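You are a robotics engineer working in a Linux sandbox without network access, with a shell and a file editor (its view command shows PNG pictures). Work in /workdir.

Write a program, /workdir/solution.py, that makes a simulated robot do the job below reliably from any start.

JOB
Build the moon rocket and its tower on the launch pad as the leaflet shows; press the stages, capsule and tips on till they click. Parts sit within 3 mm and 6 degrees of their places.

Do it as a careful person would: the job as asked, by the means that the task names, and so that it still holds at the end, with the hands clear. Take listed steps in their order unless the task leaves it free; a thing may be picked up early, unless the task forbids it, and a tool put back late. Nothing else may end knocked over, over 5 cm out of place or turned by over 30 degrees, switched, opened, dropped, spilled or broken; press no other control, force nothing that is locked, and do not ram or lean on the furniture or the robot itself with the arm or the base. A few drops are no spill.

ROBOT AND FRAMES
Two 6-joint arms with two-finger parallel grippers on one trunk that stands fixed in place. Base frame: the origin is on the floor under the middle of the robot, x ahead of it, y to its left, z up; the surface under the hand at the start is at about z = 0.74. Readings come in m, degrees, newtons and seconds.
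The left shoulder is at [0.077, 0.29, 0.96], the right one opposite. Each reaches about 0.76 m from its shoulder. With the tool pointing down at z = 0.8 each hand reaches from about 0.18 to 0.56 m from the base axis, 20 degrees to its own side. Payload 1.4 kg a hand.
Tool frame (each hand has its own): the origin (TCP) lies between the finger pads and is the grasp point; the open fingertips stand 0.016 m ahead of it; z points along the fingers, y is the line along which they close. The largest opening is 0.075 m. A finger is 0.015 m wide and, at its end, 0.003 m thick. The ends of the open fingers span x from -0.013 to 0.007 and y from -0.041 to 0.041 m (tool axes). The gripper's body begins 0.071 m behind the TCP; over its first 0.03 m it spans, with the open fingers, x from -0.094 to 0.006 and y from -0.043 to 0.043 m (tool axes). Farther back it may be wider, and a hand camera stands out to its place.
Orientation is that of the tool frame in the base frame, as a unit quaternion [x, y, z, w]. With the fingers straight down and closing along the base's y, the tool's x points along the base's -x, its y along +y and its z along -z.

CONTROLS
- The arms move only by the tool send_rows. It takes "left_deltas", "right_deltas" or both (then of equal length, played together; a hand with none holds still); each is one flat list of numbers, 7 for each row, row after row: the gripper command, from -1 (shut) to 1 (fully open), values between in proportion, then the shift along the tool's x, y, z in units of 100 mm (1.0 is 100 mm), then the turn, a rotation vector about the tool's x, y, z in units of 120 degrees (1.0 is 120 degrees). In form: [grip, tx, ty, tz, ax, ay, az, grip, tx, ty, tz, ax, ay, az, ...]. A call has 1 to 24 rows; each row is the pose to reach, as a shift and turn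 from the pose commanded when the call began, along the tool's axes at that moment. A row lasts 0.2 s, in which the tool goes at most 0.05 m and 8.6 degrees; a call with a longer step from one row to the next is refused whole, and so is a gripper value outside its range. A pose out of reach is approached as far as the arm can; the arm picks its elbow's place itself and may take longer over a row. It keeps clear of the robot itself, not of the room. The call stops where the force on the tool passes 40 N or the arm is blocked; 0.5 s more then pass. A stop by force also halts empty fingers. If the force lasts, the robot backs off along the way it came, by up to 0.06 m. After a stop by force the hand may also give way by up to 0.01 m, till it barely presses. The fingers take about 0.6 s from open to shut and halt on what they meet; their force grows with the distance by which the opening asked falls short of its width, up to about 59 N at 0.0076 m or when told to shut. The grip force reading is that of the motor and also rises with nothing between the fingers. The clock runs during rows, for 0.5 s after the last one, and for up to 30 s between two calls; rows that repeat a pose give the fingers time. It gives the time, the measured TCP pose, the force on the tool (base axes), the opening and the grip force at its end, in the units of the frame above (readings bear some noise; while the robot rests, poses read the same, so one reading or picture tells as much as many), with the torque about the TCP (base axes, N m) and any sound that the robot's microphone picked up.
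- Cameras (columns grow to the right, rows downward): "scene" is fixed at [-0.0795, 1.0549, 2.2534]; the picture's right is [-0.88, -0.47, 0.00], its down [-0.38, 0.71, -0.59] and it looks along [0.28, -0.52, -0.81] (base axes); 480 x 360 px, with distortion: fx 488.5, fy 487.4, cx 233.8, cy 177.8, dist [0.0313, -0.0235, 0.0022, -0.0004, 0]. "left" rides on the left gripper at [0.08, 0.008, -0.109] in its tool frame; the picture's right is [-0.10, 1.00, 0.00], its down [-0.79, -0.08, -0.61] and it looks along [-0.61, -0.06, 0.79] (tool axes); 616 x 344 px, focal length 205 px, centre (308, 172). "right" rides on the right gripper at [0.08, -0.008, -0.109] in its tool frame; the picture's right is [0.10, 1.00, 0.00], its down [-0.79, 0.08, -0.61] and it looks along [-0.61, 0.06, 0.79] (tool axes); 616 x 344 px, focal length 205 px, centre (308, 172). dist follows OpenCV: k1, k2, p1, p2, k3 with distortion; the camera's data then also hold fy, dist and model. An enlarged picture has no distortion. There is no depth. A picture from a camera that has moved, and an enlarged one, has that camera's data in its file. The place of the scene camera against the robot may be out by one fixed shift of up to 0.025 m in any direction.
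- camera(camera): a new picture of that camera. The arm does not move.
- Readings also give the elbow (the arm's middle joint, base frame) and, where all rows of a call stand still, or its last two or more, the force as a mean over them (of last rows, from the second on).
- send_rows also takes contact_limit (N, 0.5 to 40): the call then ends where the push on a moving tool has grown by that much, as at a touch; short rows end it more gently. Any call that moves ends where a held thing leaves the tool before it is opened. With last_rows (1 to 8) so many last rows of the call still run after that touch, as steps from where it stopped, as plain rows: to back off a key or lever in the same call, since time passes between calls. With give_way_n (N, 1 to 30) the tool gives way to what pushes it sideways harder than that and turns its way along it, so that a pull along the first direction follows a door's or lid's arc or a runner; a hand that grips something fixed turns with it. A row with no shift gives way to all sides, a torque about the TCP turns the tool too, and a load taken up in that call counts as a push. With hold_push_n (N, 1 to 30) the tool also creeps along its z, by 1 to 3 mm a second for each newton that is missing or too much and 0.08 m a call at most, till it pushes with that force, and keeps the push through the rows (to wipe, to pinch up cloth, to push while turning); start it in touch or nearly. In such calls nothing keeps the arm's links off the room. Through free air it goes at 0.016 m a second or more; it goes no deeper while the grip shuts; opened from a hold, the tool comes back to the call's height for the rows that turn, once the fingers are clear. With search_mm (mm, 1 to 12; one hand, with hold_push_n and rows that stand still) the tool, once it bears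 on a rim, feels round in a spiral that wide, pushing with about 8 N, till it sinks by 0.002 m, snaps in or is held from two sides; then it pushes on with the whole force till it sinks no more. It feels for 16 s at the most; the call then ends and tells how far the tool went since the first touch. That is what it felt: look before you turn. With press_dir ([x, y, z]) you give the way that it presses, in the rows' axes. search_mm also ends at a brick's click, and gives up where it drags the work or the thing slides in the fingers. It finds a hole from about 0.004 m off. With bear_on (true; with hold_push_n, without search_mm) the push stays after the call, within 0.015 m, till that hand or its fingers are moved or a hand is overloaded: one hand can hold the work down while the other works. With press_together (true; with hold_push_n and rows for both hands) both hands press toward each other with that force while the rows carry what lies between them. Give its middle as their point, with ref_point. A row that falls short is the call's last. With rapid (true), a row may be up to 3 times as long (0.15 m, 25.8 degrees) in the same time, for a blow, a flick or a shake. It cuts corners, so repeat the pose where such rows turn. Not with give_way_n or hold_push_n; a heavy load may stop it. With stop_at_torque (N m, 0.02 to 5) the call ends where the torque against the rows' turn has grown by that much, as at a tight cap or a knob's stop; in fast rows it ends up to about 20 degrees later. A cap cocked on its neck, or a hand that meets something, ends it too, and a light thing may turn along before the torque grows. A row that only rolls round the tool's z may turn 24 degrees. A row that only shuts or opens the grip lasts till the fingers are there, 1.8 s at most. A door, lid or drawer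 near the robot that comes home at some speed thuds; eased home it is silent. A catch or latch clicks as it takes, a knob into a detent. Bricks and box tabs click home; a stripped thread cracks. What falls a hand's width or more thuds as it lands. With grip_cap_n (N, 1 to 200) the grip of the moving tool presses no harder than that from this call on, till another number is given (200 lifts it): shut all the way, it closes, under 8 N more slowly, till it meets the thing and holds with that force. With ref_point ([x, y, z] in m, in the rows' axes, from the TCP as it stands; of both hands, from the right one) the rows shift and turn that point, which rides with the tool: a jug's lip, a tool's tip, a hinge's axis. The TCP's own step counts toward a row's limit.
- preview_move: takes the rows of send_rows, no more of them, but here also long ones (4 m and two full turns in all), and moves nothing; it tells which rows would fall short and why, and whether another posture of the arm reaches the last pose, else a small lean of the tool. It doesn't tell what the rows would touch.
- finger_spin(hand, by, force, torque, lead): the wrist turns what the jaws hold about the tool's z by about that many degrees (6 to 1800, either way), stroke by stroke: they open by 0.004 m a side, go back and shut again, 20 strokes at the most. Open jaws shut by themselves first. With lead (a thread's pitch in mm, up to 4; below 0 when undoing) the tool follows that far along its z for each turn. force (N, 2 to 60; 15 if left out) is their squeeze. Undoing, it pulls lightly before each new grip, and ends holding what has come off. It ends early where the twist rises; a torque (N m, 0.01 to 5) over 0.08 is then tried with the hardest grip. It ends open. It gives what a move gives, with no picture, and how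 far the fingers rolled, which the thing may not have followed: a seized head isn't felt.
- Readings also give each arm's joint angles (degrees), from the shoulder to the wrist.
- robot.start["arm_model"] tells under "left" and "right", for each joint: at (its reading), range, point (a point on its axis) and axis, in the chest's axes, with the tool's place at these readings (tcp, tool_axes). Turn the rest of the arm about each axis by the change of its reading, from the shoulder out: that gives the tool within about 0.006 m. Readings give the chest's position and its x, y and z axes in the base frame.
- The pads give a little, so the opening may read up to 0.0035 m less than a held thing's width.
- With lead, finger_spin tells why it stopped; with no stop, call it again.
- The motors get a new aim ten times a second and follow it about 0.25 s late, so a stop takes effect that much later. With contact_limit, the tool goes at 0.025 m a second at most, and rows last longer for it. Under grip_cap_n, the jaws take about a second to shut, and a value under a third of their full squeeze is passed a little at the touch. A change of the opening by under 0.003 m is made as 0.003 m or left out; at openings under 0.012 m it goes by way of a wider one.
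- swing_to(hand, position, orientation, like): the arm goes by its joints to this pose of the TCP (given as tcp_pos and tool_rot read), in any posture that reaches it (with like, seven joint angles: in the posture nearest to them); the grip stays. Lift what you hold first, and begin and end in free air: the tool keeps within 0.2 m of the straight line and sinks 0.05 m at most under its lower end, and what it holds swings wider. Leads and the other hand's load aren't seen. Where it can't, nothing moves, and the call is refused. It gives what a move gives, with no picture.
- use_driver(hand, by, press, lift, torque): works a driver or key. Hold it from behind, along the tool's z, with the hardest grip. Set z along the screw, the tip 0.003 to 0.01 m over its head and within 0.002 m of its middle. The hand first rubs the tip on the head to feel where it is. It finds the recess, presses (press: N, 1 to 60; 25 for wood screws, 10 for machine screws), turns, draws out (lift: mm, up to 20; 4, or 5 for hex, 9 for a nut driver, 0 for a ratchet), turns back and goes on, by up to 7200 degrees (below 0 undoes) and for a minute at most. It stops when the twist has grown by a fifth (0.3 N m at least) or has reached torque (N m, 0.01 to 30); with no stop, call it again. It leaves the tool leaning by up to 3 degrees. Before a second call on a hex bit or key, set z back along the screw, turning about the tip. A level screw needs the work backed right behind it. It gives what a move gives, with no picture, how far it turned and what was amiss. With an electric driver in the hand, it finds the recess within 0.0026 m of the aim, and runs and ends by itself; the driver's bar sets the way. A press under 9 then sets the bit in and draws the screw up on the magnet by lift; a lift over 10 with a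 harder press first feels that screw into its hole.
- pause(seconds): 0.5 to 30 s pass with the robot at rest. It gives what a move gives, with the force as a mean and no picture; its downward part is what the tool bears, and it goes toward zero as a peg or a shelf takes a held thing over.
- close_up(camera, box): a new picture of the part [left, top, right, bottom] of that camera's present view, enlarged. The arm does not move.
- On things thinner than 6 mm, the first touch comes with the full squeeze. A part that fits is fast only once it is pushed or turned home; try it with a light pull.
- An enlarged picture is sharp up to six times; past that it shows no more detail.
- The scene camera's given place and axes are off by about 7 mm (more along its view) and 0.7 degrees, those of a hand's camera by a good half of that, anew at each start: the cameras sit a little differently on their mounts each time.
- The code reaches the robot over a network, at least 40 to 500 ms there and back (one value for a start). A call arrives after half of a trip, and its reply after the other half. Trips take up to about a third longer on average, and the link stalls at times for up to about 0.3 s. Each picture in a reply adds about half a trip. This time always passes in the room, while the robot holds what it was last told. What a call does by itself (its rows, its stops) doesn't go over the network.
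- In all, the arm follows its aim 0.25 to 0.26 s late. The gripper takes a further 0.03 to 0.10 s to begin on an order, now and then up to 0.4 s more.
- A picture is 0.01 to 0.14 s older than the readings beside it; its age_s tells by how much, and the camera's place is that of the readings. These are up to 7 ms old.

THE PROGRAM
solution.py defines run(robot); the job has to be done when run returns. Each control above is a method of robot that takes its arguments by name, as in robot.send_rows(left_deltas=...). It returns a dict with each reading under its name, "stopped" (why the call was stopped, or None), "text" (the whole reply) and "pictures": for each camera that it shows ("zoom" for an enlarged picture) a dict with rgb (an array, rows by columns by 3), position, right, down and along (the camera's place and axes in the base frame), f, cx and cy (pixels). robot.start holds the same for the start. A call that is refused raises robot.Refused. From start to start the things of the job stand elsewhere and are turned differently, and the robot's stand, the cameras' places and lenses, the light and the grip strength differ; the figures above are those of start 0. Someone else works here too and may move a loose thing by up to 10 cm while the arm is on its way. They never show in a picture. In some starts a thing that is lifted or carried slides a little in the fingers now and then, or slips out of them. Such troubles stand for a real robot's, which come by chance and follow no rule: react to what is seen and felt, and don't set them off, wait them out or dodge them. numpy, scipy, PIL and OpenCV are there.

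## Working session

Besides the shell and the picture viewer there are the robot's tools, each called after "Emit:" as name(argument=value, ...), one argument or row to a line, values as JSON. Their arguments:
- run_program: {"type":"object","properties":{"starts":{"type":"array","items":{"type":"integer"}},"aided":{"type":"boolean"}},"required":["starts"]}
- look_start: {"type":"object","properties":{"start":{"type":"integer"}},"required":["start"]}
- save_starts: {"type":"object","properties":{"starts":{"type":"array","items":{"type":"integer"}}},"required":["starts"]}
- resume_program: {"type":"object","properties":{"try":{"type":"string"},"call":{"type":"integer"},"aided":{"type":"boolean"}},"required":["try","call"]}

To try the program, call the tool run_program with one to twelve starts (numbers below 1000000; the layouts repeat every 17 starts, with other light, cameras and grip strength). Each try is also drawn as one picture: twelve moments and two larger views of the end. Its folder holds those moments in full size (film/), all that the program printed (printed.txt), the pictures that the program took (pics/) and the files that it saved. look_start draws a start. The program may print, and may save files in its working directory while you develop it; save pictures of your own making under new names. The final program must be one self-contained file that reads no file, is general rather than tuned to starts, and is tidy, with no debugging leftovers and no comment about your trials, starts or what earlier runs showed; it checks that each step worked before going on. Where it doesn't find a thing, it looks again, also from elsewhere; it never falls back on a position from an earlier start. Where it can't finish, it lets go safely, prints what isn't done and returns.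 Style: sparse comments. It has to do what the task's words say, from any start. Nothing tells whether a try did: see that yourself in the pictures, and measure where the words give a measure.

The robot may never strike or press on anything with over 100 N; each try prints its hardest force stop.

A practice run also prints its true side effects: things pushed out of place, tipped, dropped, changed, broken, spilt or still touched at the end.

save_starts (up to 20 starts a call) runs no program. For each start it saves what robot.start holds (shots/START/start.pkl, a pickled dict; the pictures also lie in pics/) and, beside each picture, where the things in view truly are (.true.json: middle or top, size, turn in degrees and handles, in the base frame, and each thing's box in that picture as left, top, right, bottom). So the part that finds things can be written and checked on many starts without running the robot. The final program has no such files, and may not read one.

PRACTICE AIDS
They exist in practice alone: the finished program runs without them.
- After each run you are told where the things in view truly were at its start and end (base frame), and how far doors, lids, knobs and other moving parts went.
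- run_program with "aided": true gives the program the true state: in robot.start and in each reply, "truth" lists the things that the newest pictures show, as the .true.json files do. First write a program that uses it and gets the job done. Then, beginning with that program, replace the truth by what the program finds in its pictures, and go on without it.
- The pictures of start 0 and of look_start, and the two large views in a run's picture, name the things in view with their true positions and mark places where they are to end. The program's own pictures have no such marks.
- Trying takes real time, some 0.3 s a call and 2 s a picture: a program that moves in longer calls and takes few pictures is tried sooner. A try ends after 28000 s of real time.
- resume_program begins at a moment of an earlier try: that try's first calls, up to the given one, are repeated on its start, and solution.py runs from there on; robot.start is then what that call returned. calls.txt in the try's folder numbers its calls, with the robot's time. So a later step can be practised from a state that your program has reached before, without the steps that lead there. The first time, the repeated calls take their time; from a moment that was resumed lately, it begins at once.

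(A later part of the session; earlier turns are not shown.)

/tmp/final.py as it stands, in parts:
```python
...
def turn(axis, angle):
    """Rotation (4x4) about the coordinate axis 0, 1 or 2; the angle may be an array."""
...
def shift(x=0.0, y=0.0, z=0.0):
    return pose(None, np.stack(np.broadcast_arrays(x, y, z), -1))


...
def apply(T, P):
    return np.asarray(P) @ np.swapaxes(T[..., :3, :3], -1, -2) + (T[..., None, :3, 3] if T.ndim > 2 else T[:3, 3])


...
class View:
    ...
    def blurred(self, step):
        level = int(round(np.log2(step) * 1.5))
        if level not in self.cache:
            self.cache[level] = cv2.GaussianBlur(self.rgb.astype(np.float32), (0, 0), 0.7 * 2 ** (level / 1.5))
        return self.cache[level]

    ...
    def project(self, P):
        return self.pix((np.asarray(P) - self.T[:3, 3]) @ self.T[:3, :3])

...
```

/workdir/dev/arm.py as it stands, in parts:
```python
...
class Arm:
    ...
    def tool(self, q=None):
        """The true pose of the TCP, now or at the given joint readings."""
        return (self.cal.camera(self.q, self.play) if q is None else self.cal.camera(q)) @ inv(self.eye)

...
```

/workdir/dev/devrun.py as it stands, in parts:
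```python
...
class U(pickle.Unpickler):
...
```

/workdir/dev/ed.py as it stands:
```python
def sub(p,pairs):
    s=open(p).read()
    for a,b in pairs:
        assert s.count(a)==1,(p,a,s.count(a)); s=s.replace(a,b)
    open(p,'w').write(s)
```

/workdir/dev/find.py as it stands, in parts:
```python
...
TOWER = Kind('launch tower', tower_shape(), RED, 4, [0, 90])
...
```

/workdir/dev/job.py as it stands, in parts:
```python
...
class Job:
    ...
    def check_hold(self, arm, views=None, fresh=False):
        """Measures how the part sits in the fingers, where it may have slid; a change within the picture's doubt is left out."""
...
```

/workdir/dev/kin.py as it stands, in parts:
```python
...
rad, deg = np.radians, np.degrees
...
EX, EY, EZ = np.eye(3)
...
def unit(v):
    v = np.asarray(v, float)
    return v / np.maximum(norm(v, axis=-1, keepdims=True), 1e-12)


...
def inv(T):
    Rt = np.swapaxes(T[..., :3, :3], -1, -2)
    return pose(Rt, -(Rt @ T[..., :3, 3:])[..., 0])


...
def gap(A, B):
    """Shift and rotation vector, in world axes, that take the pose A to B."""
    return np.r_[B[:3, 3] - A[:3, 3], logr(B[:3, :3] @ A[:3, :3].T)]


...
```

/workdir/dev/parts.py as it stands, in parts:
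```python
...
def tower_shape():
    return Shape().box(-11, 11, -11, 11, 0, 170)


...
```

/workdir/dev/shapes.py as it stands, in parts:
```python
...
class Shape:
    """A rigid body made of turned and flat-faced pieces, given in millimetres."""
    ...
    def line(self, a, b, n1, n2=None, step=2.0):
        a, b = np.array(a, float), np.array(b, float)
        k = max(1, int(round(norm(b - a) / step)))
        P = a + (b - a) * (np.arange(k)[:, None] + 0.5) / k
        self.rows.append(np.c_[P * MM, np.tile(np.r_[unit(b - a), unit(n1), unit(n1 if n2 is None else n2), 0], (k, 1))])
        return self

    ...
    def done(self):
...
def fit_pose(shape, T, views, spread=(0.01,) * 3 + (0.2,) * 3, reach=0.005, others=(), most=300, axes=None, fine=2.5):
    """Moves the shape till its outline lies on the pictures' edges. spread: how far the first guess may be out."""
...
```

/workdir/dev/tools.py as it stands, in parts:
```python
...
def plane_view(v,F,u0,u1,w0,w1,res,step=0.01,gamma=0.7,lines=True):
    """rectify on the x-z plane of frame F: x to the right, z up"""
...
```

View /workdir/pics/a.png

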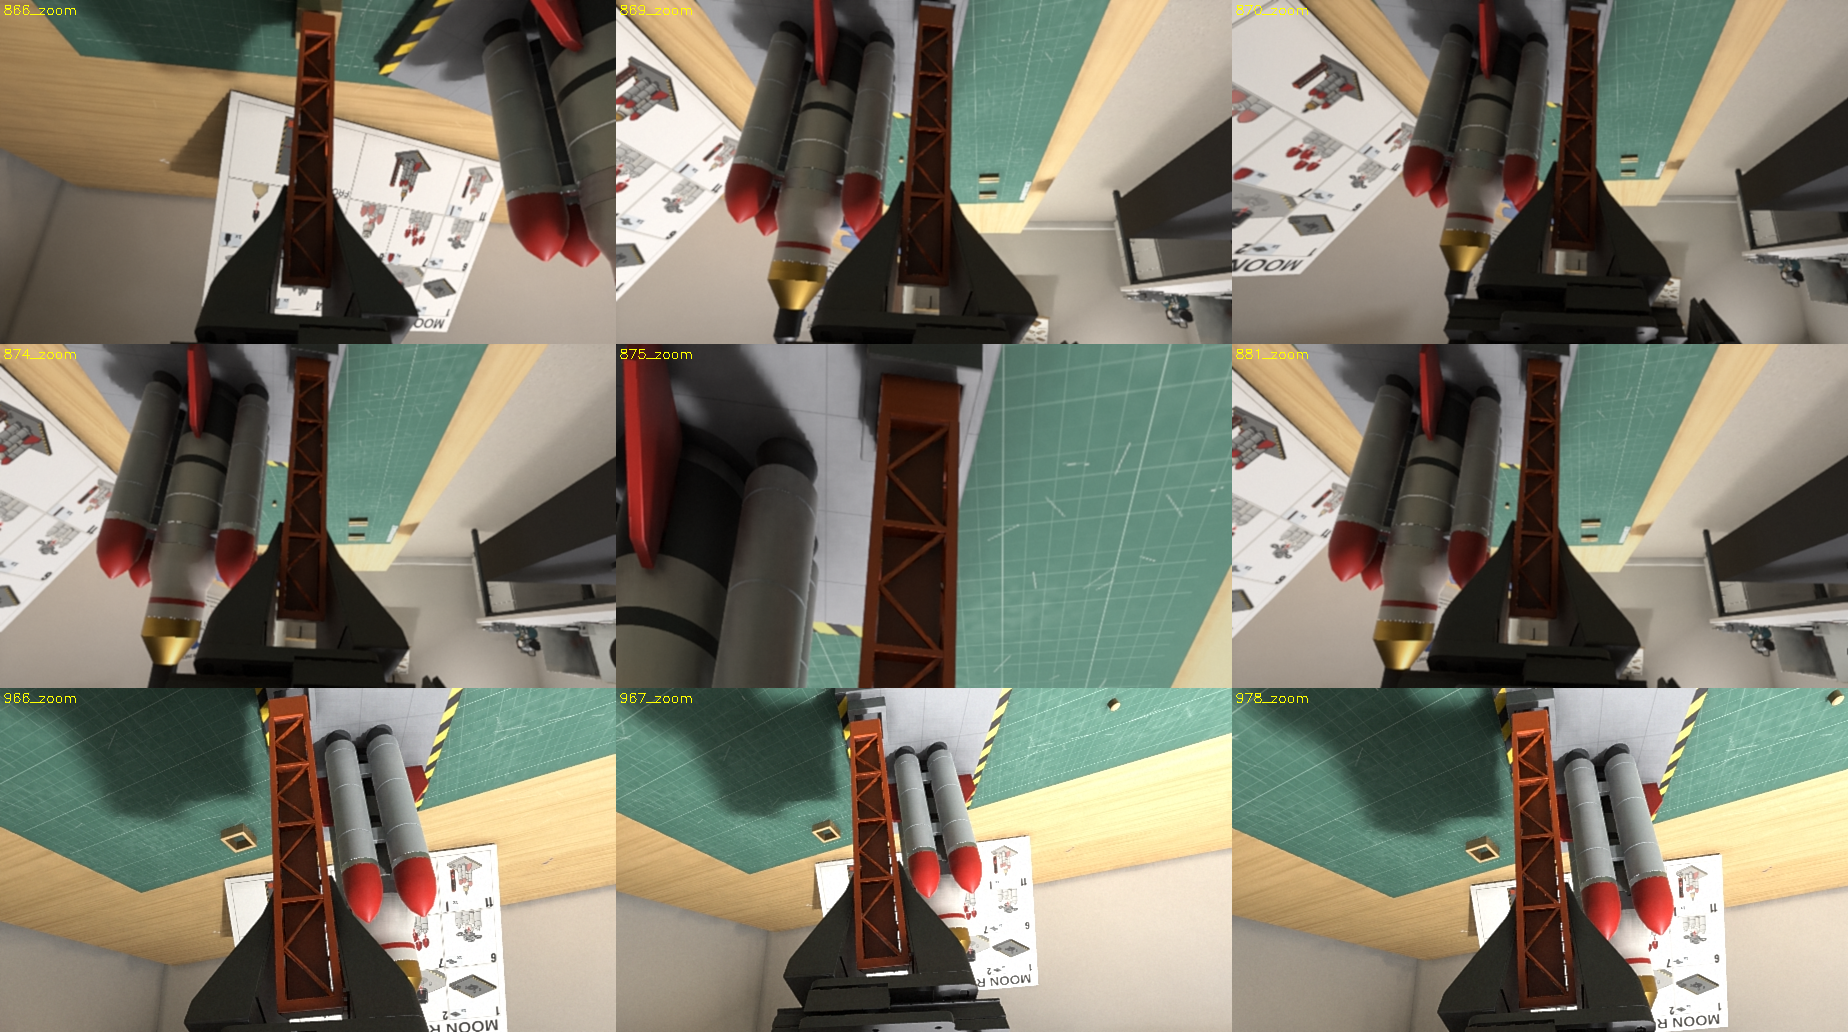

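```bash
cd /workdir/dev; ls ../runs/043_start*/ov/*tower*.pkl | sed 's#../runs/043_##' | tr '\n' ' '; cat tools.py; cat find.py; grep -n "launch tower" ../runs/043_start107/trace.txt | tail -40 | cut -c1-190
```

```text
start107/ov/0779_measure_launchtower.pkl start107/ov/0782_measure_launchtower.pkl start107/ov/0791_check_hold_launchtower.pkl start107/ov/0794_check_hold_launchtower.pkl start107/ov/0801_check_hold_launchtower.pkl start107/ov/0810_confirm_launchtower.pkl start40/ov/1074_measure_launchtower.pkl start40/ov/1077_measure_launchtower.pkl start40/ov/1084_check_hold_launchtower.pkl start40/ov/1087_check_hold_launchtower.pkl start40/ov/1092_check_hold_launchtower.pkl start40/ov/1101_confirm_launchtower.pkl start41/ov/0876_measure_launchtower.pkl start41/ov/0879_measure_launchtower.pkl start41/ov/0887_check_hold_launchtower.pkl start41/ov/0893_check_hold_launchtower.pkl start41/ov/0902_measure_launchtower.pkl start41/ov/0905_measure_launchtower.pkl start41/ov/0912_check_hold_launchtower.pkl start41/ov/0916_check_hold_launchtower.pkl start41/ov/0922_check_hold_launchtower.pkl start41/ov/0931_confirm_launchtower.pkl start48/ov/1033_measure_launchtower.pkl start48/ov/1036_measure_launchtower.pkl start48/ov/1043_check_hold_launchtower.pkl start48/ov/1046_check_hold_launchtower.pkl start48/ov/1052_check_hold_launchtower.pkl start48/ov/1061_confirm_launchtower.pkl start49/ov/0840_measure_launchtower.pkl start49/ov/0843_measure_launchtower.pkl start49/ov/0850_check_hold_launchtower.pkl start49/ov/0853_check_hold_launchtower.pkl start49/ov/0859_check_hold_launchtower.pkl start49/ov/0869_confirm_launchtower.pkl start50/ov/0859_measure_launchtower.pkl start50/ov/0862_measure_launchtower.pkl start50/ov/0872_check_hold_launchtower.pkl start50/ov/0875_check_hold_launchtower.pkl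 start50/ov/0882_check_hold_launchtower.pkl start50/ov/0891_confirm_launchtower.pkl from vis import *
import pickle,time,sys
sys.path.insert(0,'/workdir')
from mont import mont
np.set_printoptions(precision=2,suppress=True,linewidth=170)
def ortho(v,x0,x1,y0,y1,z,res):
    X,Y=np.meshgrid(np.arange(x1,x0,-res),np.arange(y1,y0,-res),indexing='ij')
    uv=v.project(np.stack([X,Y,X*0+z],-1)).astype(np.float32)
    return cv2.remap(v.rgb,uv[...,0],uv[...,1],cv2.INTER_CUBIC)[:,:,::-1].copy()
def gridlines(im,x0,x1,y0,y1,res,step=0.1):
    for x in np.arange(np.ceil(x0/step)*step,x1,step):
        r=int(round((x1-x)/res)); cv2.line(im,(0,r),(im.shape[1],r),(255,0,255),1); cv2.putText(im,'%.2f'%x,(2,r-2),0,0.4,(255,0,0),1)
    for y in np.arange(np.ceil(y0/step)*step,y1,step):
        c=int(round((y1-y)/res)); cv2.line(im,(c,0),(c,im.shape[0]),(255,0,255),1); cv2.putText(im,'%.2f'%y,(c+2,12),0,0.4,(255,0,0),1)
    return im
def plane_view(v,F,u0,u1,w0,w1,res,step=0.01,gamma=0.7,lines=True):
    """rectify on the x-z plane of frame F: x to the right, z up"""
    U,W=np.meshgrid(np.arange(u0,u1,res),np.arange(w1,w0,-res))
    uv=v.project(apply(F,np.stack([U,U*0,W],-1))).astype(np.float32)
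    im=cv2.remap(v.rgb,uv[...,0],uv[...,1],cv2.INTER_CUBIC)[:,:,::-1]
    im=np.ascontiguousarray((255*(im/255.)**gamma).astype(np.uint8)); o=im.copy()
    for x in np.arange(np.ceil(u0/step)*step,u1,step):
        c=int(round((x-u0)/res)); cv2.line(o,(c,0),(c,im.shape[0] if lines else 8),(255,0,255),1); cv2.putText(im,'%g'%round(x*1000),(c+1,10),0,0.35,(255,0,0),1)
    for z in np.arange(np.ceil(w0/step)*step,w1,step):
        r=int(round((w1-z)/res)); cv2.line(o,(0,r),(im.shape[1] if lines else 8,r),(255,0,255),1); cv2.putText(im,'%g'%round(z*1000),(1,r-1),0,0.35,(255,0,0),1)
    return cv2.addWeighted(im,0.7,o,0.3,0)
from shapes import *
def draw(v,items,scale=1,gamma=0.8,others=()):
    im=np.ascontiguousarray((255*(v.rgb[:,:,::-1]/255.)**gamma).astype(np.uint8))
    if scale!=1: im=cv2.resize(im,None,fx=scale,fy=scale,interpolation=cv2.INTER_CUBIC)
    for k,(s,T) in enumerate(items):
        P,D=visible_outline(s,T,v,list(others)+[o for j,o in enumerate(items) if j!=k],1500)
        for p in (v.project(apply(T,P))+0.5)*scale-0.5: cv2.circle(im,(int(p[0]*16),int(p[1]*16)),10,(255,0,255),-1,cv2.LINE_AA,4)
    return im
from room import *

LEVELS = np.array([3, 12, 24, 42, 75, 115]) * MM
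CELL = 0.003
AGREES = {GREY: np.float32([0, -0.8, 1, 0.7, 0.2, 0.2]), DARK: np.float32([0, -0.7, 0.8, 1, 0.2, 0.2]),
          RED: np.float32([0, -1, 0.2, 0.2, 1, 0.3]), GOLD: np.float32([0, -1, 0.1, 0.1, 0.1, 1])}


class Kind:
    """A sort of part. fold: how many turns about its axis look alike (0: all); tilts: how it can rest."""

    def __init__(self, name, shape, colour, fold, tilts):
        self.name, self.shape, self.colour, self.fold = name, shape.done(), colour, fold
        shape.colour, self.need = colour, 0.28 + 0.3 * np.exp(-shape.radius / 0.03)
        self.rests = []
        for tilt in tilts:
            T = turn(1, rad(tilt)) @ shift(*-shape.middle)
            self.rests.append(shift(z=-apply(T, shape.points)[:, 2].min()) @ T)
        P = lattice((-shape.radius - 0.01,) * 2, (shape.radius + 0.01,) * 2, 0.002)
        P = np.concatenate([P.reshape(-1, 3) + EZ * z for z in LEVELS])
        rng = np.random.default_rng(0)
        self.patterns = []
        for rest in self.rests:
            d = shape.distance(apply(inv(rest), P))
            column = d.reshape(len(LEVELS), -1)
            above = np.minimum.accumulate(column[::-1])[::-1].ravel()
            self.patterns.append([rng.permutation(P[m])[:70] for m in (d < -0.0005, (above > 0.003) & (d < 0.007))])
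        P = rng.uniform(shape.low, shape.high, (4000, 3))
        self.core = P[shape.distance(P) < -0.001][:200]
        P, skin = np.vstack([shape.points, shape.edges[:, :3], self.core]), []
        apart = norm(P - shape.middle, axis=1)
        for _ in range(70):
            skin.append(P[np.argmax(apart)])
            apart = np.minimum(apart, norm(P - skin[-1], axis=1))
        self.skin = np.array(skin)

    def resting(self, T, room):
        """The pose, laid flat on the floor unless the part is near the mat's edge."""
        middle = apply(T, self.shape.middle)
        inset = room.inset(apply(T, self.shape.points))
        rest = min(self.rests, key=lambda rest: abs(np.arccos(rest[2, 2]) - np.arccos(T[2, 2].clip(-1, 1))))
        raised = apply(T, self.shape.points)[:, 2].min() > MAT_Z + 0.008
        if raised or inset.min() < 0 < inset.max() or abs(np.arccos(rest[2, 2]) - np.arccos(T[2, 2].clip(-1, 1))) > rad(7):
            return shift(z=max(0, np.max(room.floor(apply(T, self.skin), -0.003) - apply(T, self.skin)[:, 2]))) @ T
        along = T[:2, 0 if rest[2, 2] > 0.99 else 2]
        flat = shift(*middle[:2], room.floor(middle)) @ turn(2, np.arctan2(along[1], along[0])) @ rest
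        return flat if rest[2, 2] > 0.99 or not self.fold or abs(T[2, 1]) < 0.12 else T

    def yaws(self, rest):
        upright = rest[2, 2] > 0.99
        span = 2 * np.pi / (self.fold if upright and self.fold else 1)
        step = min(0.35, 0.007 / self.shape.radius)
        return np.zeros(1) if upright and not self.fold else np.linspace(0, span, int(span / step) + 1, endpoint=False)


PAD = Kind('launch pad', pad_shape(), GREY, 1, [0])
TOWER = Kind('launch tower', tower_shape(), RED, 4, [0, 90])
BOOSTER = Kind('booster pair', booster_shape(), GREY, 2, [0, 90])
FIRST = Kind('first stage', first_shape(), GREY, 0, [0, 90])
YOKE = Kind('yoke', yoke_shape(), GREY, 2, [0])
SECOND = Kind('second stage', second_shape(), GREY, 0, [0, 98, 112])
TAIL = Kind('tail unit', tail_shape(), DARK, 2, [0, 90])
FIN = Kind('fin', fin_shape(), RED, 1, [0])
CAPSULE = Kind('capsule', capsule_shape(), GOLD, 0, [0, 122])
TIP = Kind('booster tip', tip_shape(), RED, 0, [0, 101])
SPIKE = Kind('spike', spike_shape(), DARK, 0, [0, 90])
STANDS = {FIN: FIN_STAND, TOWER: TOWER_STAND}
KIT = [PAD, TOWER, BOOSTER, BOOSTER, FIRST, YOKE, SECOND, TAIL, FIN, FIN, CAPSULE, TIP, TIP, TIP, TIP, SPIKE]


def views_of(P, views, count=4):
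    """The pictures that show most of the points largest, from so many camera places."""
    ranked = []
    for v in views:
        seen = v.sample(np.ones((v.h, v.w), bool), P)
        for shape, T, _ in v.near if seen.any() else ():
            seen &= ~shape.hides(apply(inv(T), P), apply(inv(T), v.T[:3, 3]))
        ranked.append((seen.mean() * v.f / norm(P.mean(0) - v.T[:3, 3]), seen, v))
    ranked.sort(key=lambda r: -r[0])
    shown, out = {}, []
    for size, seen, v in ranked:
        place = tuple(np.round(v.T[:3, 3], 3))
        if size > 0.2 * ranked[0][0] and (seen & ~shown.get(place, np.False_)).mean() > 0.2 and (place in shown or len(shown) < count):
            shown[place] = seen | shown.get(place, False)
            out.append(v)
    return out


class EdgeMap:
    """Edge strength by direction round a point, at about a millimetre a pixel."""

    def __init__(self, view, point, radius):
        self.view, self.centre, self.half = view, view.project(point), int(radius / MM * 1.2) + 4
        self.zoom = view.f * MM / max(0.03, (point - view.T[:3, 3]) @ view.T[:3, 2])
        M = np.c_[np.eye(2) * self.zoom, self.centre - self.half * self.zoom]
        image = cv2.warpAffine(view.blurred(max(1, 1.2 * self.zoom)), M, (2 * self.half + 1,) * 2,
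                               flags=cv2.INTER_LINEAR | cv2.WARP_INVERSE_MAP, borderMode=cv2.BORDER_REPLICATE)
        grad = np.stack(np.gradient(np.log(image + 18), axis=(0, 1))[::-1], -1)
        grad = grad * 2 - 1.2 * grad.mean(2, keepdims=True)
        z = ((grad[..., 0] + 1j * grad[..., 1]) ** 2).mean(2)
        power = np.abs(z) / (np.abs(z) + 0.05 ** 2)
        self.maps = []
        for k in range(8):
            m = cv2.dilate(np.float32(power * np.maximum(0, np.cos(np.angle(z) - k * np.pi / 4)) ** 2), np.ones((2, 2)))
            self.maps.append(cv2.GaussianBlur(m, (0, 0), 0.8) - 0.6 * cv2.blur(m, (15, 15)))
        self.maps = np.array(self.maps)

    def match(self, shape, T, steps, others):
        """Summed edge strength under the outline for each shift of the pose, and the number of points."""
        P, D = visible_outline(shape, T, self.view, others, 50)
        W, middle = apply(T, P), apply(T, shape.middle)
        uv = self.view.project(W)
        along = self.view.project(W + 1e-4 * D @ T[:3, :3].T) - uv
        k = np.rint(np.arctan2(along[:, 0], -along[:, 1]) / (np.pi / 8)).astype(int) % 8
        at = (uv - self.centre + (self.view.project(middle + steps) - self.view.project(middle))[:, None]) / self.zoom
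        u, v = np.moveaxis(np.rint(at + self.half).astype(int).clip(0, 2 * self.half), -1, 0)
        return self.maps[k, v, u].sum(1), len(P)


def slide(shape, poses, views, steps, others=()):
    """Each pose at the shift that lays it best on the edges, best first."""
    middles = np.array([apply(T, shape.middle) for T in poses])
    radius = shape.radius + norm(steps, axis=1).max() + norm(middles - middles.mean(0), axis=1).max()
    maps, out = [EdgeMap(v, middles.mean(0), radius) for v in views], []
    for T in poses:
        sums, counts = zip(*[m.match(shape, T, steps, others) for m in maps])
        score = sum(sums) / (sum(counts) + 20)
        out.append((score.max(), shift(*steps[np.argmax(score)]) @ T))
    return [T for _, T in sorted(out, key=lambda o: -o[0])]


def overlap(kind, T, others):
    return max([(shape.distance(apply(inv(To) @ T, kind.core)) < -0.001).mean() for shape, To in others] + [0])


class Search:
    """Finds parts in a patch of the table: colours voted into cells propose poses, and edges settle them."""

    def __init__(self, room, views, low, high, known=(), level=None):
        self.room, self.views, self.known, self.level = room, views, list(known), level
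        self.ground = lattice(np.maximum(low, room.table[0]), np.minimum(high, room.high + (0.13, 0.2)), CELL)
        self.ground[..., 2] = level or room.floor(self.ground)

    def screens(self):
        return [(shape, T, -0.0012) for shape, T in self.known]

    def label(self, view):
        """Up on the pad or the rocket, their own grey counts as the ground."""
        if not self.level:
            return self.room.labels(view, self.known)
        labels = self.room.labels(view, [(shape, T) for shape, T in self.known if shape.colour != GREY])
        light, grey = view.blurred(2).max(2), labels == GREY
        usual = view.sample(light * grey, self.ground)
        labels[grey & (np.abs(light / np.median(np.r_[usual[usual > 0], 150]) - 1) < 0.15)] = GROUND
        return labels

    def vote(self):
        self.labels = {id(v): self.label(v) for v in self.views}
        self.votes = np.zeros((6, len(LEVELS)) + self.ground.shape[:2], np.float32)
        cells = np.ones(self.ground.shape[:2], bool)
        for level, z in enumerate(LEVELS):
            seen = np.array([v.sample(self.labels[id(v)], self.ground[cells] + EZ * z) for v in self.views])
            self.votes[:, level, cells] = [(seen == label).sum(0) for label in range(6)]
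            if level == 0:
                cells = cv2.dilate(np.uint8(self.votes[2:, 0].sum(0) > self.votes[GROUND, 0]), np.ones((9, 9))) > 0
                self.votes[GROUND, 1:, ~cells] = 1

    def proposals(self, kind, count):
        seen, ground = self.votes[1:].sum(0), self.votes[GROUND] + 0.3 * self.votes[DARK]
        inside = (np.tensordot(AGREES[kind.colour], self.votes, 1) + 0.1) / (seen + 0.6)
        outside = (np.minimum(seen, 1.5 * ground) + 0.3) / (seen + 0.6)
        likely = cv2.dilate(np.uint8(inside[:2].max(0) > 0.35), np.ones((11, 11) if kind.shape.holes else (3, 3))) > 0
        for shape, T in self.known:
            near = likely & (norm(self.ground - apply(T, shape.middle), axis=-1) < shape.radius + 0.02)
            likely[near] = shape.distance(apply(inv(T), self.ground[near] + EZ * 0.01)) > 0.004
        rim = int(kind.shape.radius / CELL) + 6
        maps = [np.pad(m, ((0, 0), (rim, rim), (rim, rim)), constant_values=c) for m, c in ((inside, 0), (outside, 0.6))]
        i, j = np.nonzero(likely)
        flat, found = np.ravel_multi_index((0 * i, i + rim, j + rim), maps[0].shape), []
        for rest, pattern in zip(kind.rests, kind.patterns):
            for yaw in kind.yaws(rest):
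                cells, score = np.arange(len(flat)), 0
                for values, P, weight in zip(maps, pattern, (1, 0.8)):
                    u, v = np.rint(apply(turn(2, yaw), P)[:, :2] / CELL).astype(int).T
                    steps = (np.searchsorted(LEVELS, P[:, 2]) * values.shape[1] + u) * values.shape[2] + v
                    mean = values.ravel()[flat[cells, None] + steps].mean(1)
                    cells, score = cells[mean > 0.1], (score + weight * mean)[mean > 0.1]
                found += [(score[k], self.ground[i[cells[k]], j[cells[k]]], yaw, rest) for k in np.argsort(-score)[:150]]
        found.sort(key=lambda f: -f[0])
        places, alive, spots = np.array([f[1] for f in found]), np.ones(len(found), bool), []
        while alive.any() and len(spots) < count:
            apart = norm(places - places[np.argmax(alive)], axis=1)
            poses = {}
            for _, at, yaw, rest in (found[k] for k in np.nonzero(apart < 0.008 + 0.3 * kind.shape.radius)[0]):
                poses.setdefault((id(rest), yaw), (at, yaw, rest))
            alive &= apart > 0.01 + 0.3 * kind.shape.radius
            spots.append([shift(*at) @ turn(2, yaw) @ rest for k, (at, yaw, rest) in enumerate(poses.values()) if k < 20 or yaw == 0])
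        return spots

    def judge(self, kind, T, views):
        fit = fit_pose(kind.shape, T, views, (0.004, 0.004, 0.003, 0.12, 0.12, 0.2), 0.005, self.screens(), 200)
        seen = np.concatenate([v.sample(self.labels[id(v)], apply(fit.T, kind.core)) for v in views])
        colour = AGREES[kind.colour][seen].clip(0).sum() / max((seen != NONE).sum(), 30)
        middle, lowest = apply(fit.T, kind.shape.middle), apply(fit.T, kind.shape.points)[:, 2].min()
        sound = (self.level or TABLE_Z) - 0.005 < lowest < (self.level or self.room.floor(middle, 0.03)) + 0.006
        sound &= overlap(kind, fit.T, self.known) < 0.1
        fit.margin = fit.score * min(1, colour / 0.55) * min(1, fit.count / 60) * sound - kind.need
        return fit

    def astride(self, kind, T):
        """The pose on the other level and tipped over the mat's edge, where that is near."""
        middle = apply(T, kind.shape.middle)
        if abs(self.room.inset(middle)) > 0.8 * kind.shape.radius or kind is PAD or self.level:
            return []
        out = unit([self.room.inset(middle - 1e-4 * e) - self.room.inset(middle) for e in np.eye(3)])
        foot = np.r_[middle[:2], self.room.floor(middle)]
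        tipped = [pose(rotv(np.cross(EZ, out) * k * 0.004 / kind.shape.radius), (*foot[:2], TABLE_Z + 0.005)) for k in (1.5, 3)]
        return [P @ shift(*-foot) @ T for P in (*tipped, shift(*foot[:2], MAT_Z + TABLE_Z - foot[2]))]

    def settle(self, kind, poses):
        views = views_of(apply(poses[0], kind.core[:60]), self.views)
        if not views:
            return None
        steps = lattice((-0.009,) * 2, (0.01,) * 2, 0.0015).reshape(-1, 3)
        poses = slide(kind.shape, poses, views, steps, self.screens())
        poses = poses[:3] + list({round(T[2, 2], 2): T for T in poses[:2:-1]}.values())
        poses = slide(kind.shape, poses + [P for T in poses for P in self.astride(kind, T)], views, steps, self.screens())
        best = max((self.judge(kind, T, views) for T in poses[:3]), key=lambda f: f.margin)
        middle = shift(*apply(best.T, kind.shape.middle))
        again = middle @ turn(2, [0, np.pi] if best.T[2, 2] < 0.9 else [0]) @ inv(middle) @ best.T
        return max(best, *(self.judge(kind, T, views) for T in again), key=lambda f: f.margin)

    def find(self, kinds):
        """Poses for as many of the kinds as can be found; the surest are taken first."""
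        missing, found = list(kinds), []
        for sure, enough, count in ((0.2, 0.2, 2), (0.2, 0.15, 5), (0.15, 0, 10)):
            if missing:
                self.vote()
            for kind in dict.fromkeys(missing):
                fits = []
                for poses in self.proposals(kind, count + 2 * (missing.count(kind) - 1)):
                    if kind in missing and overlap(kind, poses[0], self.known) < 0.3:
                        fits += filter(None, [self.settle(kind, poses)])
                        self.accept(kind, fits, sure, missing, found)
                self.accept(kind, fits, enough, missing, found)
        return found

    def accept(self, kind, fits, margin, missing, found):
        for fit in sorted(fits, key=lambda f: -f.margin):
            if kind in missing and fit.margin > margin and overlap(kind, fit.T, self.known) < 0.1:
                missing.remove(kind)
                found.append((kind, fit))
                self.known.append((kind.shape, fit.T))
1021: 773 PLAN t1093 cpu110 launch tower [560.3 -15.  748. ] right cost 1.6 w22 tilt -38->-38 seat H[ -4.4   0.  119.2]
1022: 774    true launch tower [-87.7 138.   69.  106.    0. ]
1026: 779   fit measure launch tower sc 0.93 n 163 d [ 1.4 -0.6 -0.6 -0.   0.2 -1.7] sd [1.5 0.6 0.4] true [-9.7  4.6  0.6] y-89.0 t0
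1028: 782   fit measure launch tower sc 0.92 n 151 d [ 0.2  0.8  0.1  0.   0.3 -0.6] sd [1.2 0.6 0.3] true [-9.9  3.8  0.5] y-89.0 t0
1034: 787    true launch tower [-87.4 137.   69.  104.    0. ]
1036: 788    true launch tower [-86.  139.5  86.  104.    1. ]
1038: 789    true launch tower [-70.6 143.6 112.  105.    1. ]
1040: 791    true launch tower [-69.6 143.9 112.  105.    1. ]
1041: 791   fit check_hold launch tower sc 0.90 n 112 d [ 0.7 -1.2 -0.5 -0.2  0.2  0.2] sd [1.1 0.2 1.3] true [-11.7   3.    0.6] y-90.0 t1
1043: 792    true launch tower [ 76.2  55.6 128.  179.    1. ]
1045: 793    true launch tower [ 76.2  55.6 127.  179.    1. ]
1046: 794   fit check_hold launch tower sc 0.89 n 112 d [ 0.   0.1 -0.6  0.   0.  -0. ] sd [0.3 1.1 1.3] true [-10.5  -2.3   1.2] y-16.0 t1
1049: 796    true launch tower [  80.6   54.7  125.  -180.     0. ]
1051: 797    true launch tower [  78.2   52.   130.  -180.     1. ]
1054: 798    true launch tower [  77.9   53.   111.  -180.     1. ]
1056: 801   fit check_hold launch tower sc 0.89 n 192 d [-0.1 -0.4 -0.1  0.4 -0.  -0. ] sd [0.2 0.8 1.1] true [-10.6  -1.9   0.9] y-15.0 t1
1058: 802    true launch tower [  79.6   54.5  101.  -180.     1. ]
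1060: 803    true launch tower [  77.2   51.8   95.  -180.     1. ]
1062: 804    true launch tower [  77.2   51.8   89.  -180.     1. ]
1064: 804 LOWER launch tower True [ 1.2  1.1  0.7  0.1 -0.2  0.1]
1065: 805    true launch tower [  78.2   52.    87.  -180.     1. ]
1068: 807    true launch tower [  78.5   51.    87.  -180.     0. ]
1070: 808    true launch tower [  78.7   50.1   87.  -180.     0. ]
1072: 810   fit confirm launch tower sc 0.94 n 164 d [ 0.9  1.5  0.  -0.  -0.1 -0.4] sd [0.4 1.2 0.4] true [-11.4  -0.4  -0.1] y-15.0 t0
1073: 810 DONE launch tower False
```

```bash
cd /workdir/dev; cat > t50.py <<'E'
import glob,devrun
from devrun import *
from tools import *
ims=[]
def load(f):
    return U(open(f,'rb')).load()
def refit(shape,T,vs,a,k,name):
    if 'confirm' in name or 'measure' in name: return fit_pose(shape,T,vs,*a,**k)
    return fit_pose(shape,T,vs,*a,**k)
if __name__=='__main__':
  for f in sorted(glob.glob('../runs/043*/ov/*tower*.pkl')):
    shape,T,vs,a,k=load(f); fit=refit(shape,T,vs,a,k,f); v=vs[0]
    e=apply(inv(fit.T),v.T[:3,3]); j=int(np.round(np.arctan2(e[1],e[0])/(np.pi/2)))
    F=fit.T@turn(2,j*np.pi/2+np.pi/2)@shift(y=-0.011)
    print(f[8:],'%.2f'%fit.score,(e*1000).round(),round(v.f))
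    ims.append(plane_view(v,F,-0.016,0.016,-0.008,0.178,0.00022,lines=False,gamma=0.55))
  cv2.imwrite('/workdir/pics/a.png',np.hstack(ims[:13]));cv2.imwrite('/workdir/pics/b.png',np.hstack(ims[13:26]))
E
python3 t50.py
```

```text
043_start107/ov/0779_measure_launchtower.pkl 0.93 [-167.  -15.  198.] 337
043_start107/ov/0782_measure_launchtower.pkl 0.92 [-146.  -13.  172.] 310
043_start107/ov/0791_check_hold_launchtower.pkl 0.90 [-135.  -11.  156.] 259
043_start107/ov/0794_check_hold_launchtower.pkl 0.89 [-135.  -11.  157.] 260
043_start107/ov/0801_check_hold_launchtower.pkl 0.89 [-134.  -11.  157.] 254
043_start107/ov/0810_confirm_launchtower.pkl 0.94 [-165.  -13.  195.] 324
043_start40/ov/1074_measure_launchtower.pkl 0.91 [-158.    5.  226.] 371
043_start40/ov/1077_measure_launchtower.pkl 0.90 [-140.    8.  198.] 343
043_start40/ov/1084_check_hold_launchtower.pkl 0.96 [-129.    8.  182.] 289
043_start40/ov/1087_check_hold_launchtower.pkl 0.91 [-129.    7.  182.] 290
043_start40/ov/1092_check_hold_launchtower.pkl 0.91 [-129.    7.  181.] 270
043_start40/ov/1101_confirm_launchtower.pkl 0.93 [-156.    7.  222.] 358
043_start41/ov/0876_measure_launchtower.pkl 0.95 [-168.  -11.  197.] 338
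043_start41/ov/0879_measure_launchtower.pkl 0.95 [-146.   -8.  172.] 308
043_start41/ov/0887_check_hold_launchtower.pkl 0.90 [-135.   -7.  156.] 261
043_start41/ov/0893_check_hold_launchtower.pkl 0.91 [-136.   -7.  156.] 262
043_start41/ov/0902_measure_launchtower.pkl 0.91 [-135.    6.  261.] 418
043_start41/ov/0905_measure_launchtower.pkl 0.92 [-122.    5.  232.] 392
043_start41/ov/0912_check_hold_launchtower.pkl 0.91 [-115.    8.  211.] 325
043_start41/ov/0916_check_hold_launchtower.pkl 0.90 [-116.    8.  211.] 324
043_start41/ov/0922_check_hold_launchtower.pkl 0.93 [-116.    8.  211.] 305
043_start41/ov/0931_confirm_launchtower.pkl 0.94 [-136.    7.  255.] 404
043_start48/ov/1033_measure_launchtower.pkl 0.92 [-160.   12.  245.] 397
043_start48/ov/1036_measure_launchtower.pkl 0.92 [-146.   10.  213.] 370
043_start48/ov/1043_check_hold_launchtower.pkl 0.97 [-132.    9.  201.] 312
043_start48/ov/1046_check_hold_launchtower.pkl 0.95 [-132.    8.  201.] 312
043_start48/ov/1052_check_hold_launchtower.pkl 0.91 [-131.    9.  201.] 297
043_start48/ov/1061_confirm_launchtower.pkl 0.90 [-156.   11.  247.] 380
043_start49/ov/0840_measure_launchtower.pkl 0.94 [-150.  -11.  221.] 358
043_start49/ov/0843_measure_launchtower.pkl 0.95 [-140.   -8.  194.] 338
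043_start49/ov/0850_check_hold_launchtower.pkl 0.94 [-126.   -8.  176.] 277
043_start49/ov/0853_check_hold_launchtower.pkl 0.96 [-125.   -8.  176.] 278
043_start49/ov/0859_check_hold_launchtower.pkl 0.95 [-125.   -8.  176.] 257
043_start49/ov/0869_confirm_launchtower.pkl 0.95 [-151.   -9.  219.] 348
043_start50/ov/0859_measure_launchtower.pkl 0.93 [-150.  -11.  219.] 353
043_start50/ov/0862_measure_launchtower.pkl 0.93 [-134.   -9.  189.] 325
043_start50/ov/0872_check_hold_launchtower.pkl 0.90 [-127.   -6.  173.] 277
043_start50/ov/0875_check_hold_launchtower.pkl 0.89 [-125.   -7.  174.] 280
043_start50/ov/0882_check_hold_launchtower.pkl 0.77 [-124.   -7.  175.] 259
043_start50/ov/0891_confirm_launchtower.pkl 0.89 [-152.   -4.  216.] 354
```

View /workdir/pics/a.png

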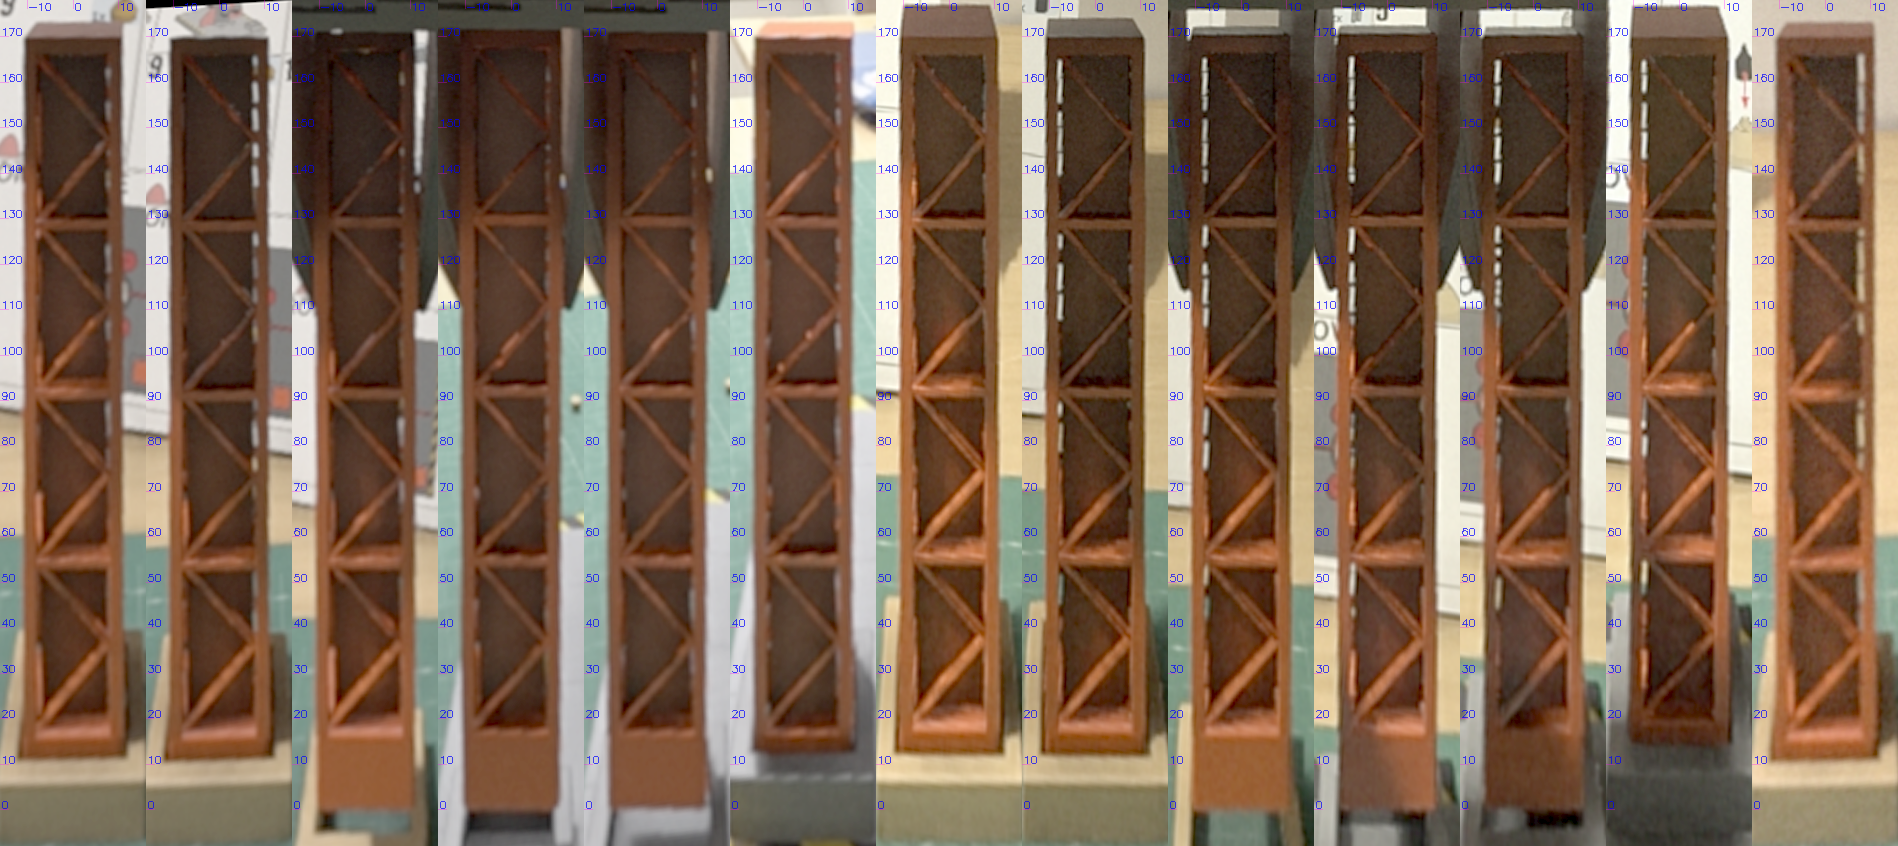

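```bash
cd /workdir/dev; cat > t51.py <<'E'
from t50 import *
def probe(v,F,a,b):
    a,b=np.array(a,float)*MM,np.array(b,float)*MM
    P=a+(b-a)*np.linspace(0.2,0.8,12)[:,None]; W=apply(F,P)
    offs=np.arange(-4,4.01,0.1)
    uv=v.project(apply(F,P[:,None]+offs[:,None]*MM*EZ)).astype(np.float32)
    im=cv2.remap(v.blurred(1),uv[...,0],uv[...,1],cv2.INTER_CUBIC).mean(0)
    L=np.log(im+18).mean(1); g=np.gradient(L)
    return offs[np.argmax(g)],offs[np.argmin(g)]
rows={}
for f in sorted(glob.glob('../runs/043*/ov/*tower*.pkl')):
    shape,T,vs,a,k=load(f); fit=refit(shape,T,vs,a,k,f); v=vs[0]
    e=apply(inv(fit.T),v.T[:3,3]); j=int(np.round(np.arctan2(e[1],e[0])/(np.pi/2)))
    F=fit.T@turn(2,j*np.pi/2+np.pi/2)@shift(y=-0.011)
    r=[probe(v,F,(-8,0,z),(8,0,z))[0] for z in (53.5,91,128.5,166)]
    r+=[probe(v,F,(-8,0,z),(8,0,z+18.75))[0] for z in 16+37.5*np.arange(4)]
    r+=[probe(v,F,(8,0,z+18.75),(-8,0,z+37.5))[0] for z in 16+37.5*np.arange(4)]
    rows.setdefault(f.split('_')[-2],[]).append(r)
for k,r in rows.items(): print(k,len(r),'\n',np.median(r,0).round(2),'\n',(1.48*np.median(np.abs(r-np.median(r,0)),0)).round(2))
print(np.array(rows['hold']))
E
sed -i 's/^np.set_printoptions.*//' t51.py; python3 t51.py
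```

```text
measure 14 
 [ 0.1 -0.3 -0.8  3.7  1.8  1.1  0.3 -0.5  1.   0.4 -0.1 -0.9] 
 [0.5 0.4 0.3 0.4 0.6 0.6 0.8 0.7 0.5 0.6 0.4 0.4]
hold 20 
 [ 0.1 -0.3 -0.3  0.7  1.3  1.1  0.5  0.   0.8  0.3  0.3 -0.3] 
 [0.3 0.4 0.6 1.  0.4 0.4 0.3 0.3 0.6 0.3 0.8 0.8]
confirm 6 
 [ 1.4  0.3 -0.5  2.   3.   2.   0.8 -0.5  2.4  1.1  0.2 -0.4] 
 [0.4 0.5 0.3 2.7 0.3 0.5 0.7 0.1 0.3 0.8 0.4 0.5]
[[-0.7 -0.6 -0.6  0.5  0.6  0.1 -0.6 -0.4  0.2 -0.1 -0.2 -0.6]
 [-0.1 -0.3  0.   1.5  0.9  0.2  0.  -0.3  0.3  0.5  0.5 -2.1]
 [-0.1 -0.3 -0.3  0.9  0.5  0.3  0.3 -0.6  0.2  0.2  0.4  2.7]
 [ 0.  -0.3 -0.4  0.4  0.9  1.   0.5  0.1  0.4 -0.3 -0.4 -0.8]
 [ 0.3 -0.1 -0.2  0.7  1.2  1.   0.3 -0.1  0.8  0.3  0.2 -0.2]
 [ 0.1 -0.3 -0.5  4.   0.7  1.5  0.2  0.1  0.6  0.2  0.2 -0.6]
 [ 0.1  0.2  0.6  2.   1.1  1.2  0.7  0.   0.4  0.4  0.5  0.1]
 [ 0.4  0.4  0.8  2.3  0.9  0.7  0.6  1.6  0.7  0.6  0.6  3.6]
 [ 0.2 -0.3 -0.7  0.   2.3  1.5  0.7  0.2  1.2  0.3 -0.2 -0.7]
 [-0.1 -0.6 -1.   0.   1.3  0.8  0.2  0.   0.8  0.3  3.1 -0.9]
 [ 0.1 -0.3 -0.8  0.   1.5  0.8  0.4 -0.1  1.2  0.4 -0.4 -0.9]
 [-0.1 -0.5 -0.8  0.   1.3  0.9  0.6 -0.3  0.6  0.  -0.2 -1.1]
 [ 0.  -0.4 -0.7  0.   1.3  1.   0.5 -0.3  0.7  0.1  0.  -0.9]
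 [ 0.  -0.3 -0.7  0.   1.2  1.3  0.8 -0.1  1.   0.3  0.3 -0.5]
 [ 0.2  0.  -0.3  4.   1.4  1.2  0.3 -0.2  0.9  0.5  0.3  0. ]
 [ 0.6  0.3  3.2  0.6  1.6  1.1  0.6  0.   1.4  1.2  1.2  0.9]
 [ 0.6  0.4  0.   0.4  1.5  1.3  0.3  0.1  1.2  1.3  1.1  0.8]
 [ 1.1  1.2  1.   1.1  1.5  2.2  1.5  1.   1.5  2.   1.3  3.3]
 [ 2.   1.6  1.2  1.   1.7  2.4  1.6  1.7  2.1  2.4  1.9  3.1]
 [ 2.2  2.2  1.8  1.3  2.1  2.7  2.3  2.5  2.6  2.9  2.4  3.7]]
```

```bash
cd /workdir/dev; mkdir -p old8; cp kin.py vis.py shapes.py parts.py room.py find.py arm.py plan.py job.py old8/; python3 - <<'E'
from ed import sub
sub('parts.py',[("""    return Shape().box(-11, 11, -11, 11, 0, 170)
""","""    s, levels = Shape().box(-11, 11, -11, 11, 0, 170), np.linspace(17.2, 165.4, 9)
    zigzag = [(16 * (k % 2) - 8, -11, z) for k, z in enumerate(levels)]
    bars = [*zip(zigzag, zigzag[1:]), *(((-8, -11, z), (8, -11, z)) for z in levels[2:-1:2] - 0.5)]
    for T, bar in product(turn(2, rad([0, 90, 180, 270])), bars):
        s.line(*apply(T, bar), -T[:3, 1], step=3)
    return s
""")])
E
cat > t52.py <<'E'
from t50 import *
import types,sys
BOX=Shape().box(-11,11,-11,11,0,170).done(); TRUSS=TOWER.shape
def check(vs,T,tool,others,fresh=True):
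    job=types.SimpleNamespace(screens=lambda *a:others)
    arm=types.SimpleNamespace(held=types.SimpleNamespace(kind=TOWER),tool=lambda:tool,hold=inv(tool)@T)
    ok=Job.check_hold(job,arm,vs,fresh)
    return ok,tool@arm.hold
if __name__=='__main__':
  for f in sorted(glob.glob('../runs/043*/ov/*hold*tower*.pkl')):
    shape,T,vs,a,k=load(f); tool=vs[0].near[0][1]
    a=(np.array([0.0015, 0.0005, 0.0015, 0.008, 0.06, 0.008]),0.004,a[2])
    box=fit_pose(BOX,T,vs,*a,**k); tr=fit_pose(TRUSS,T,vs,*a,**k)
    g=gap(box.T,tr.T); R=np.c_[unit(tool[:3,0]*(1,1,0)),tool[:3,1],EZ]
    print(f[12:-27],'box %.2f truss %.2f'%(box.score,tr.score),'foot',(g[:3]@R*1000).round(2),deg(g[3:]@R).round(2),'sd',[(np.sqrt(np.diag(R.T@x.cov[:3,:3]@R))*1000).round(2) for x in(box,tr)],
      'slid',[ '%.2f'%fit_pose(TRUSS,T@shift(z=s),vs,*a,**k).score for s in(.005,.01,.015,.02,.028,.0375,-.0375)])
E
python3 t52.py
```

```text
start107/ov/0791 box 0.90 truss 0.83 foot [-0.1  0.  -0.2] [-0.1 -0.3 -0. ] sd [array([1.1, 0.2, 1.4]), array([0.8, 0.1, 0.5])] slid ['0.76', '0.58', '0.62', '0.56', '0.54', '0.62', '0.73']
start107/ov/0794 box 0.89 truss 0.80 foot [0.5 0.  0.4] [-0.1 -0.1  0. ] sd [array([1.1, 0.2, 1.4]), array([0.8, 0.1, 0.5])] slid ['0.74', '0.59', '0.63', '0.54', '0.58', '0.72', '0.67']
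start107/ov/0801 box 0.89 truss 0.83 foot [-0.  0.  0.] [-0.1 -0.2 -0. ] sd [array([0.8, 0.1, 1.1]), array([0.6, 0.1, 0.4])] slid ['0.77', '0.59', '0.63', '0.63', '0.58', '0.78', '0.72']
start40/ov/1084 box 0.96 truss 0.87 foot [ 0. -0.  0.] [ 0.1  0.  -0. ] sd [array([1.1, 0.2, 1.4]), array([0.8, 0.1, 0.6])] slid ['0.80', '0.61', '0.66', '0.63', '0.61', '0.80', '0.74']
start40/ov/1087 box 0.91 truss 0.84 foot [-0.1 -0.   0. ] [ 0.   0.1 -0. ] sd [array([1.1, 0.2, 1.4]), array([0.8, 0.1, 0.6])] slid ['0.76', '0.60', '0.62', '0.61', '0.59', '0.70', '0.73']
start40/ov/1092 box 0.91 truss 0.82 foot [-0.1 -0.  -0.2] [ 0.   0.1 -0. ] sd [array([0.8, 0.1, 1.2]), array([0.6, 0.1, 0.5])] slid ['0.78', '0.62', '0.61', '0.63', '0.58', '0.74', '0.71']
start41/ov/0887 box 0.90 truss 0.82 foot [ 0.5 -0.   0.6] [ 0.   0.3 -0. ] sd [array([1.1, 0.2, 1.4]), array([0.8, 0.1, 0.5])] slid ['0.74', '0.59', '0.67', '0.62', '0.59', '0.76', '0.68']
start41/ov/0893 box 0.91 truss 0.79 foot [ 0.8 -0.1  0.8] [ 0.   0.2 -0. ] sd [array([1.1, 0.2, 1.4]), array([0.8, 0.1, 0.5])] slid ['0.76', '0.61', '0.63', '0.63', '0.62', '0.72', '0.66']
start41/ov/0912 box 0.91 truss 0.82 foot [-0.2 -0.1 -0.2] [ 0.1  0.1 -0. ] sd [array([0.7, 0.1, 0.5]), array([0.4, 0.1, 0.4])] slid ['0.69', '0.55', '0.59', '0.62', '0.59', '0.73', '0.67']
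start41/ov/0916 box 0.90 truss 0.82 foot [ 0.  -0.   0.1] [ 0.1 -0.1 -0. ] sd [array([0.7, 0.1, 0.5]), array([0.4, 0.1, 0.4])] slid ['0.69', '0.56', '0.60', '0.62', '0.59', '0.67', '0.70']
start41/ov/0922 box 0.93 truss 0.82 foot [-0.1 -0.  -0.1] [ 0. -0. -0.] sd [array([0.6, 0.1, 0.4]), array([0.3, 0.1, 0.4])] slid ['0.75', '0.51', '0.61', '0.62', '0.60', '0.70', '0.69']
start48/ov/1043 box 0.97 truss 0.90 foot [-0.1  0.  -0. ] [ 0. -0. -0.] sd [array([0.8, 0.1, 0.4]), array([0.5, 0.1, 0.4])] slid ['0.69', '0.58', '0.66', '0.62', '0.61', '0.74', '0.76']
start48/ov/1046 box 0.95 truss 0.87 foot [-0.2 -0.  -0.1] [ 0. -0. -0.] sd [array([0.8, 0.1, 0.4]), array([0.5, 0.1, 0.4])] slid ['0.78', '0.57', '0.67', '0.64', '0.63', '0.76', '0.76']
start48/ov/1052 box 0.91 truss 0.83 foot [-0.1  0.  -0.1] [-0.   0.1 -0. ] sd [array([0.6, 0.1, 0.4]), array([0.4, 0.1, 0.3])] slid ['0.76', '0.59', '0.62', '0.66', '0.64', '0.74', '0.72']
start49/ov/0850 box 0.94 truss 0.87 foot [-0.1  0.1  0. ] [-0.   0.1  0. ] sd [array([1. , 0.2, 1.4]), array([0.7, 0.1, 0.6])] slid ['0.82', '0.62', '0.65', '0.63', '0.58', '0.80', '0.72']
start49/ov/0853 box 0.96 truss 0.84 foot [ 1.4 -0.   1.9] [0.  1.4 0. ] sd [array([1. , 0.2, 1.4]), array([0.7, 0.1, 0.5])] slid ['0.82', '0.63', '0.66', '0.64', '0.60', '0.83', '0.73']
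start49/ov/0859 box 0.95 truss 0.82 foot [ 1.3 -0.1  1.7] [0.1 1.5 0. ] sd [array([0.8, 0.1, 1.2]), array([0.6, 0.1, 0.5])] slid ['0.81', '0.62', '0.62', '0.67', '0.64', '0.80', '0.77']
start50/ov/0872 box 0.90 truss 0.80 foot [0.6 0.  0.9] [-0.   0.7  0. ] sd [array([1.2, 0.2, 1.4]), array([0.9, 0.2, 0.6])] slid ['0.73', '0.51', '0.65', '0.57', '0.48', '0.75', '0.62']
start50/ov/0875 box 0.89 truss 0.79 foot [ 0.6 -0.   0.8] [-0.   0.9 -0. ] sd [array([1.2, 0.2, 1.4]), array([0.8, 0.2, 0.6])] slid ['0.76', '0.53', '0.55', '0.58', '0.53', '0.72', '0.66']
start50/ov/0882 box 0.77 truss 0.72 foot [ 0.8 -0.   1. ] [-0.   1.4 -0. ] sd [array([1. , 0.2, 1.2]), array([0.7, 0.1, 0.5])] slid ['0.66', '0.49', '0.52', '0.57', '0.52', '0.63', '0.64']
```

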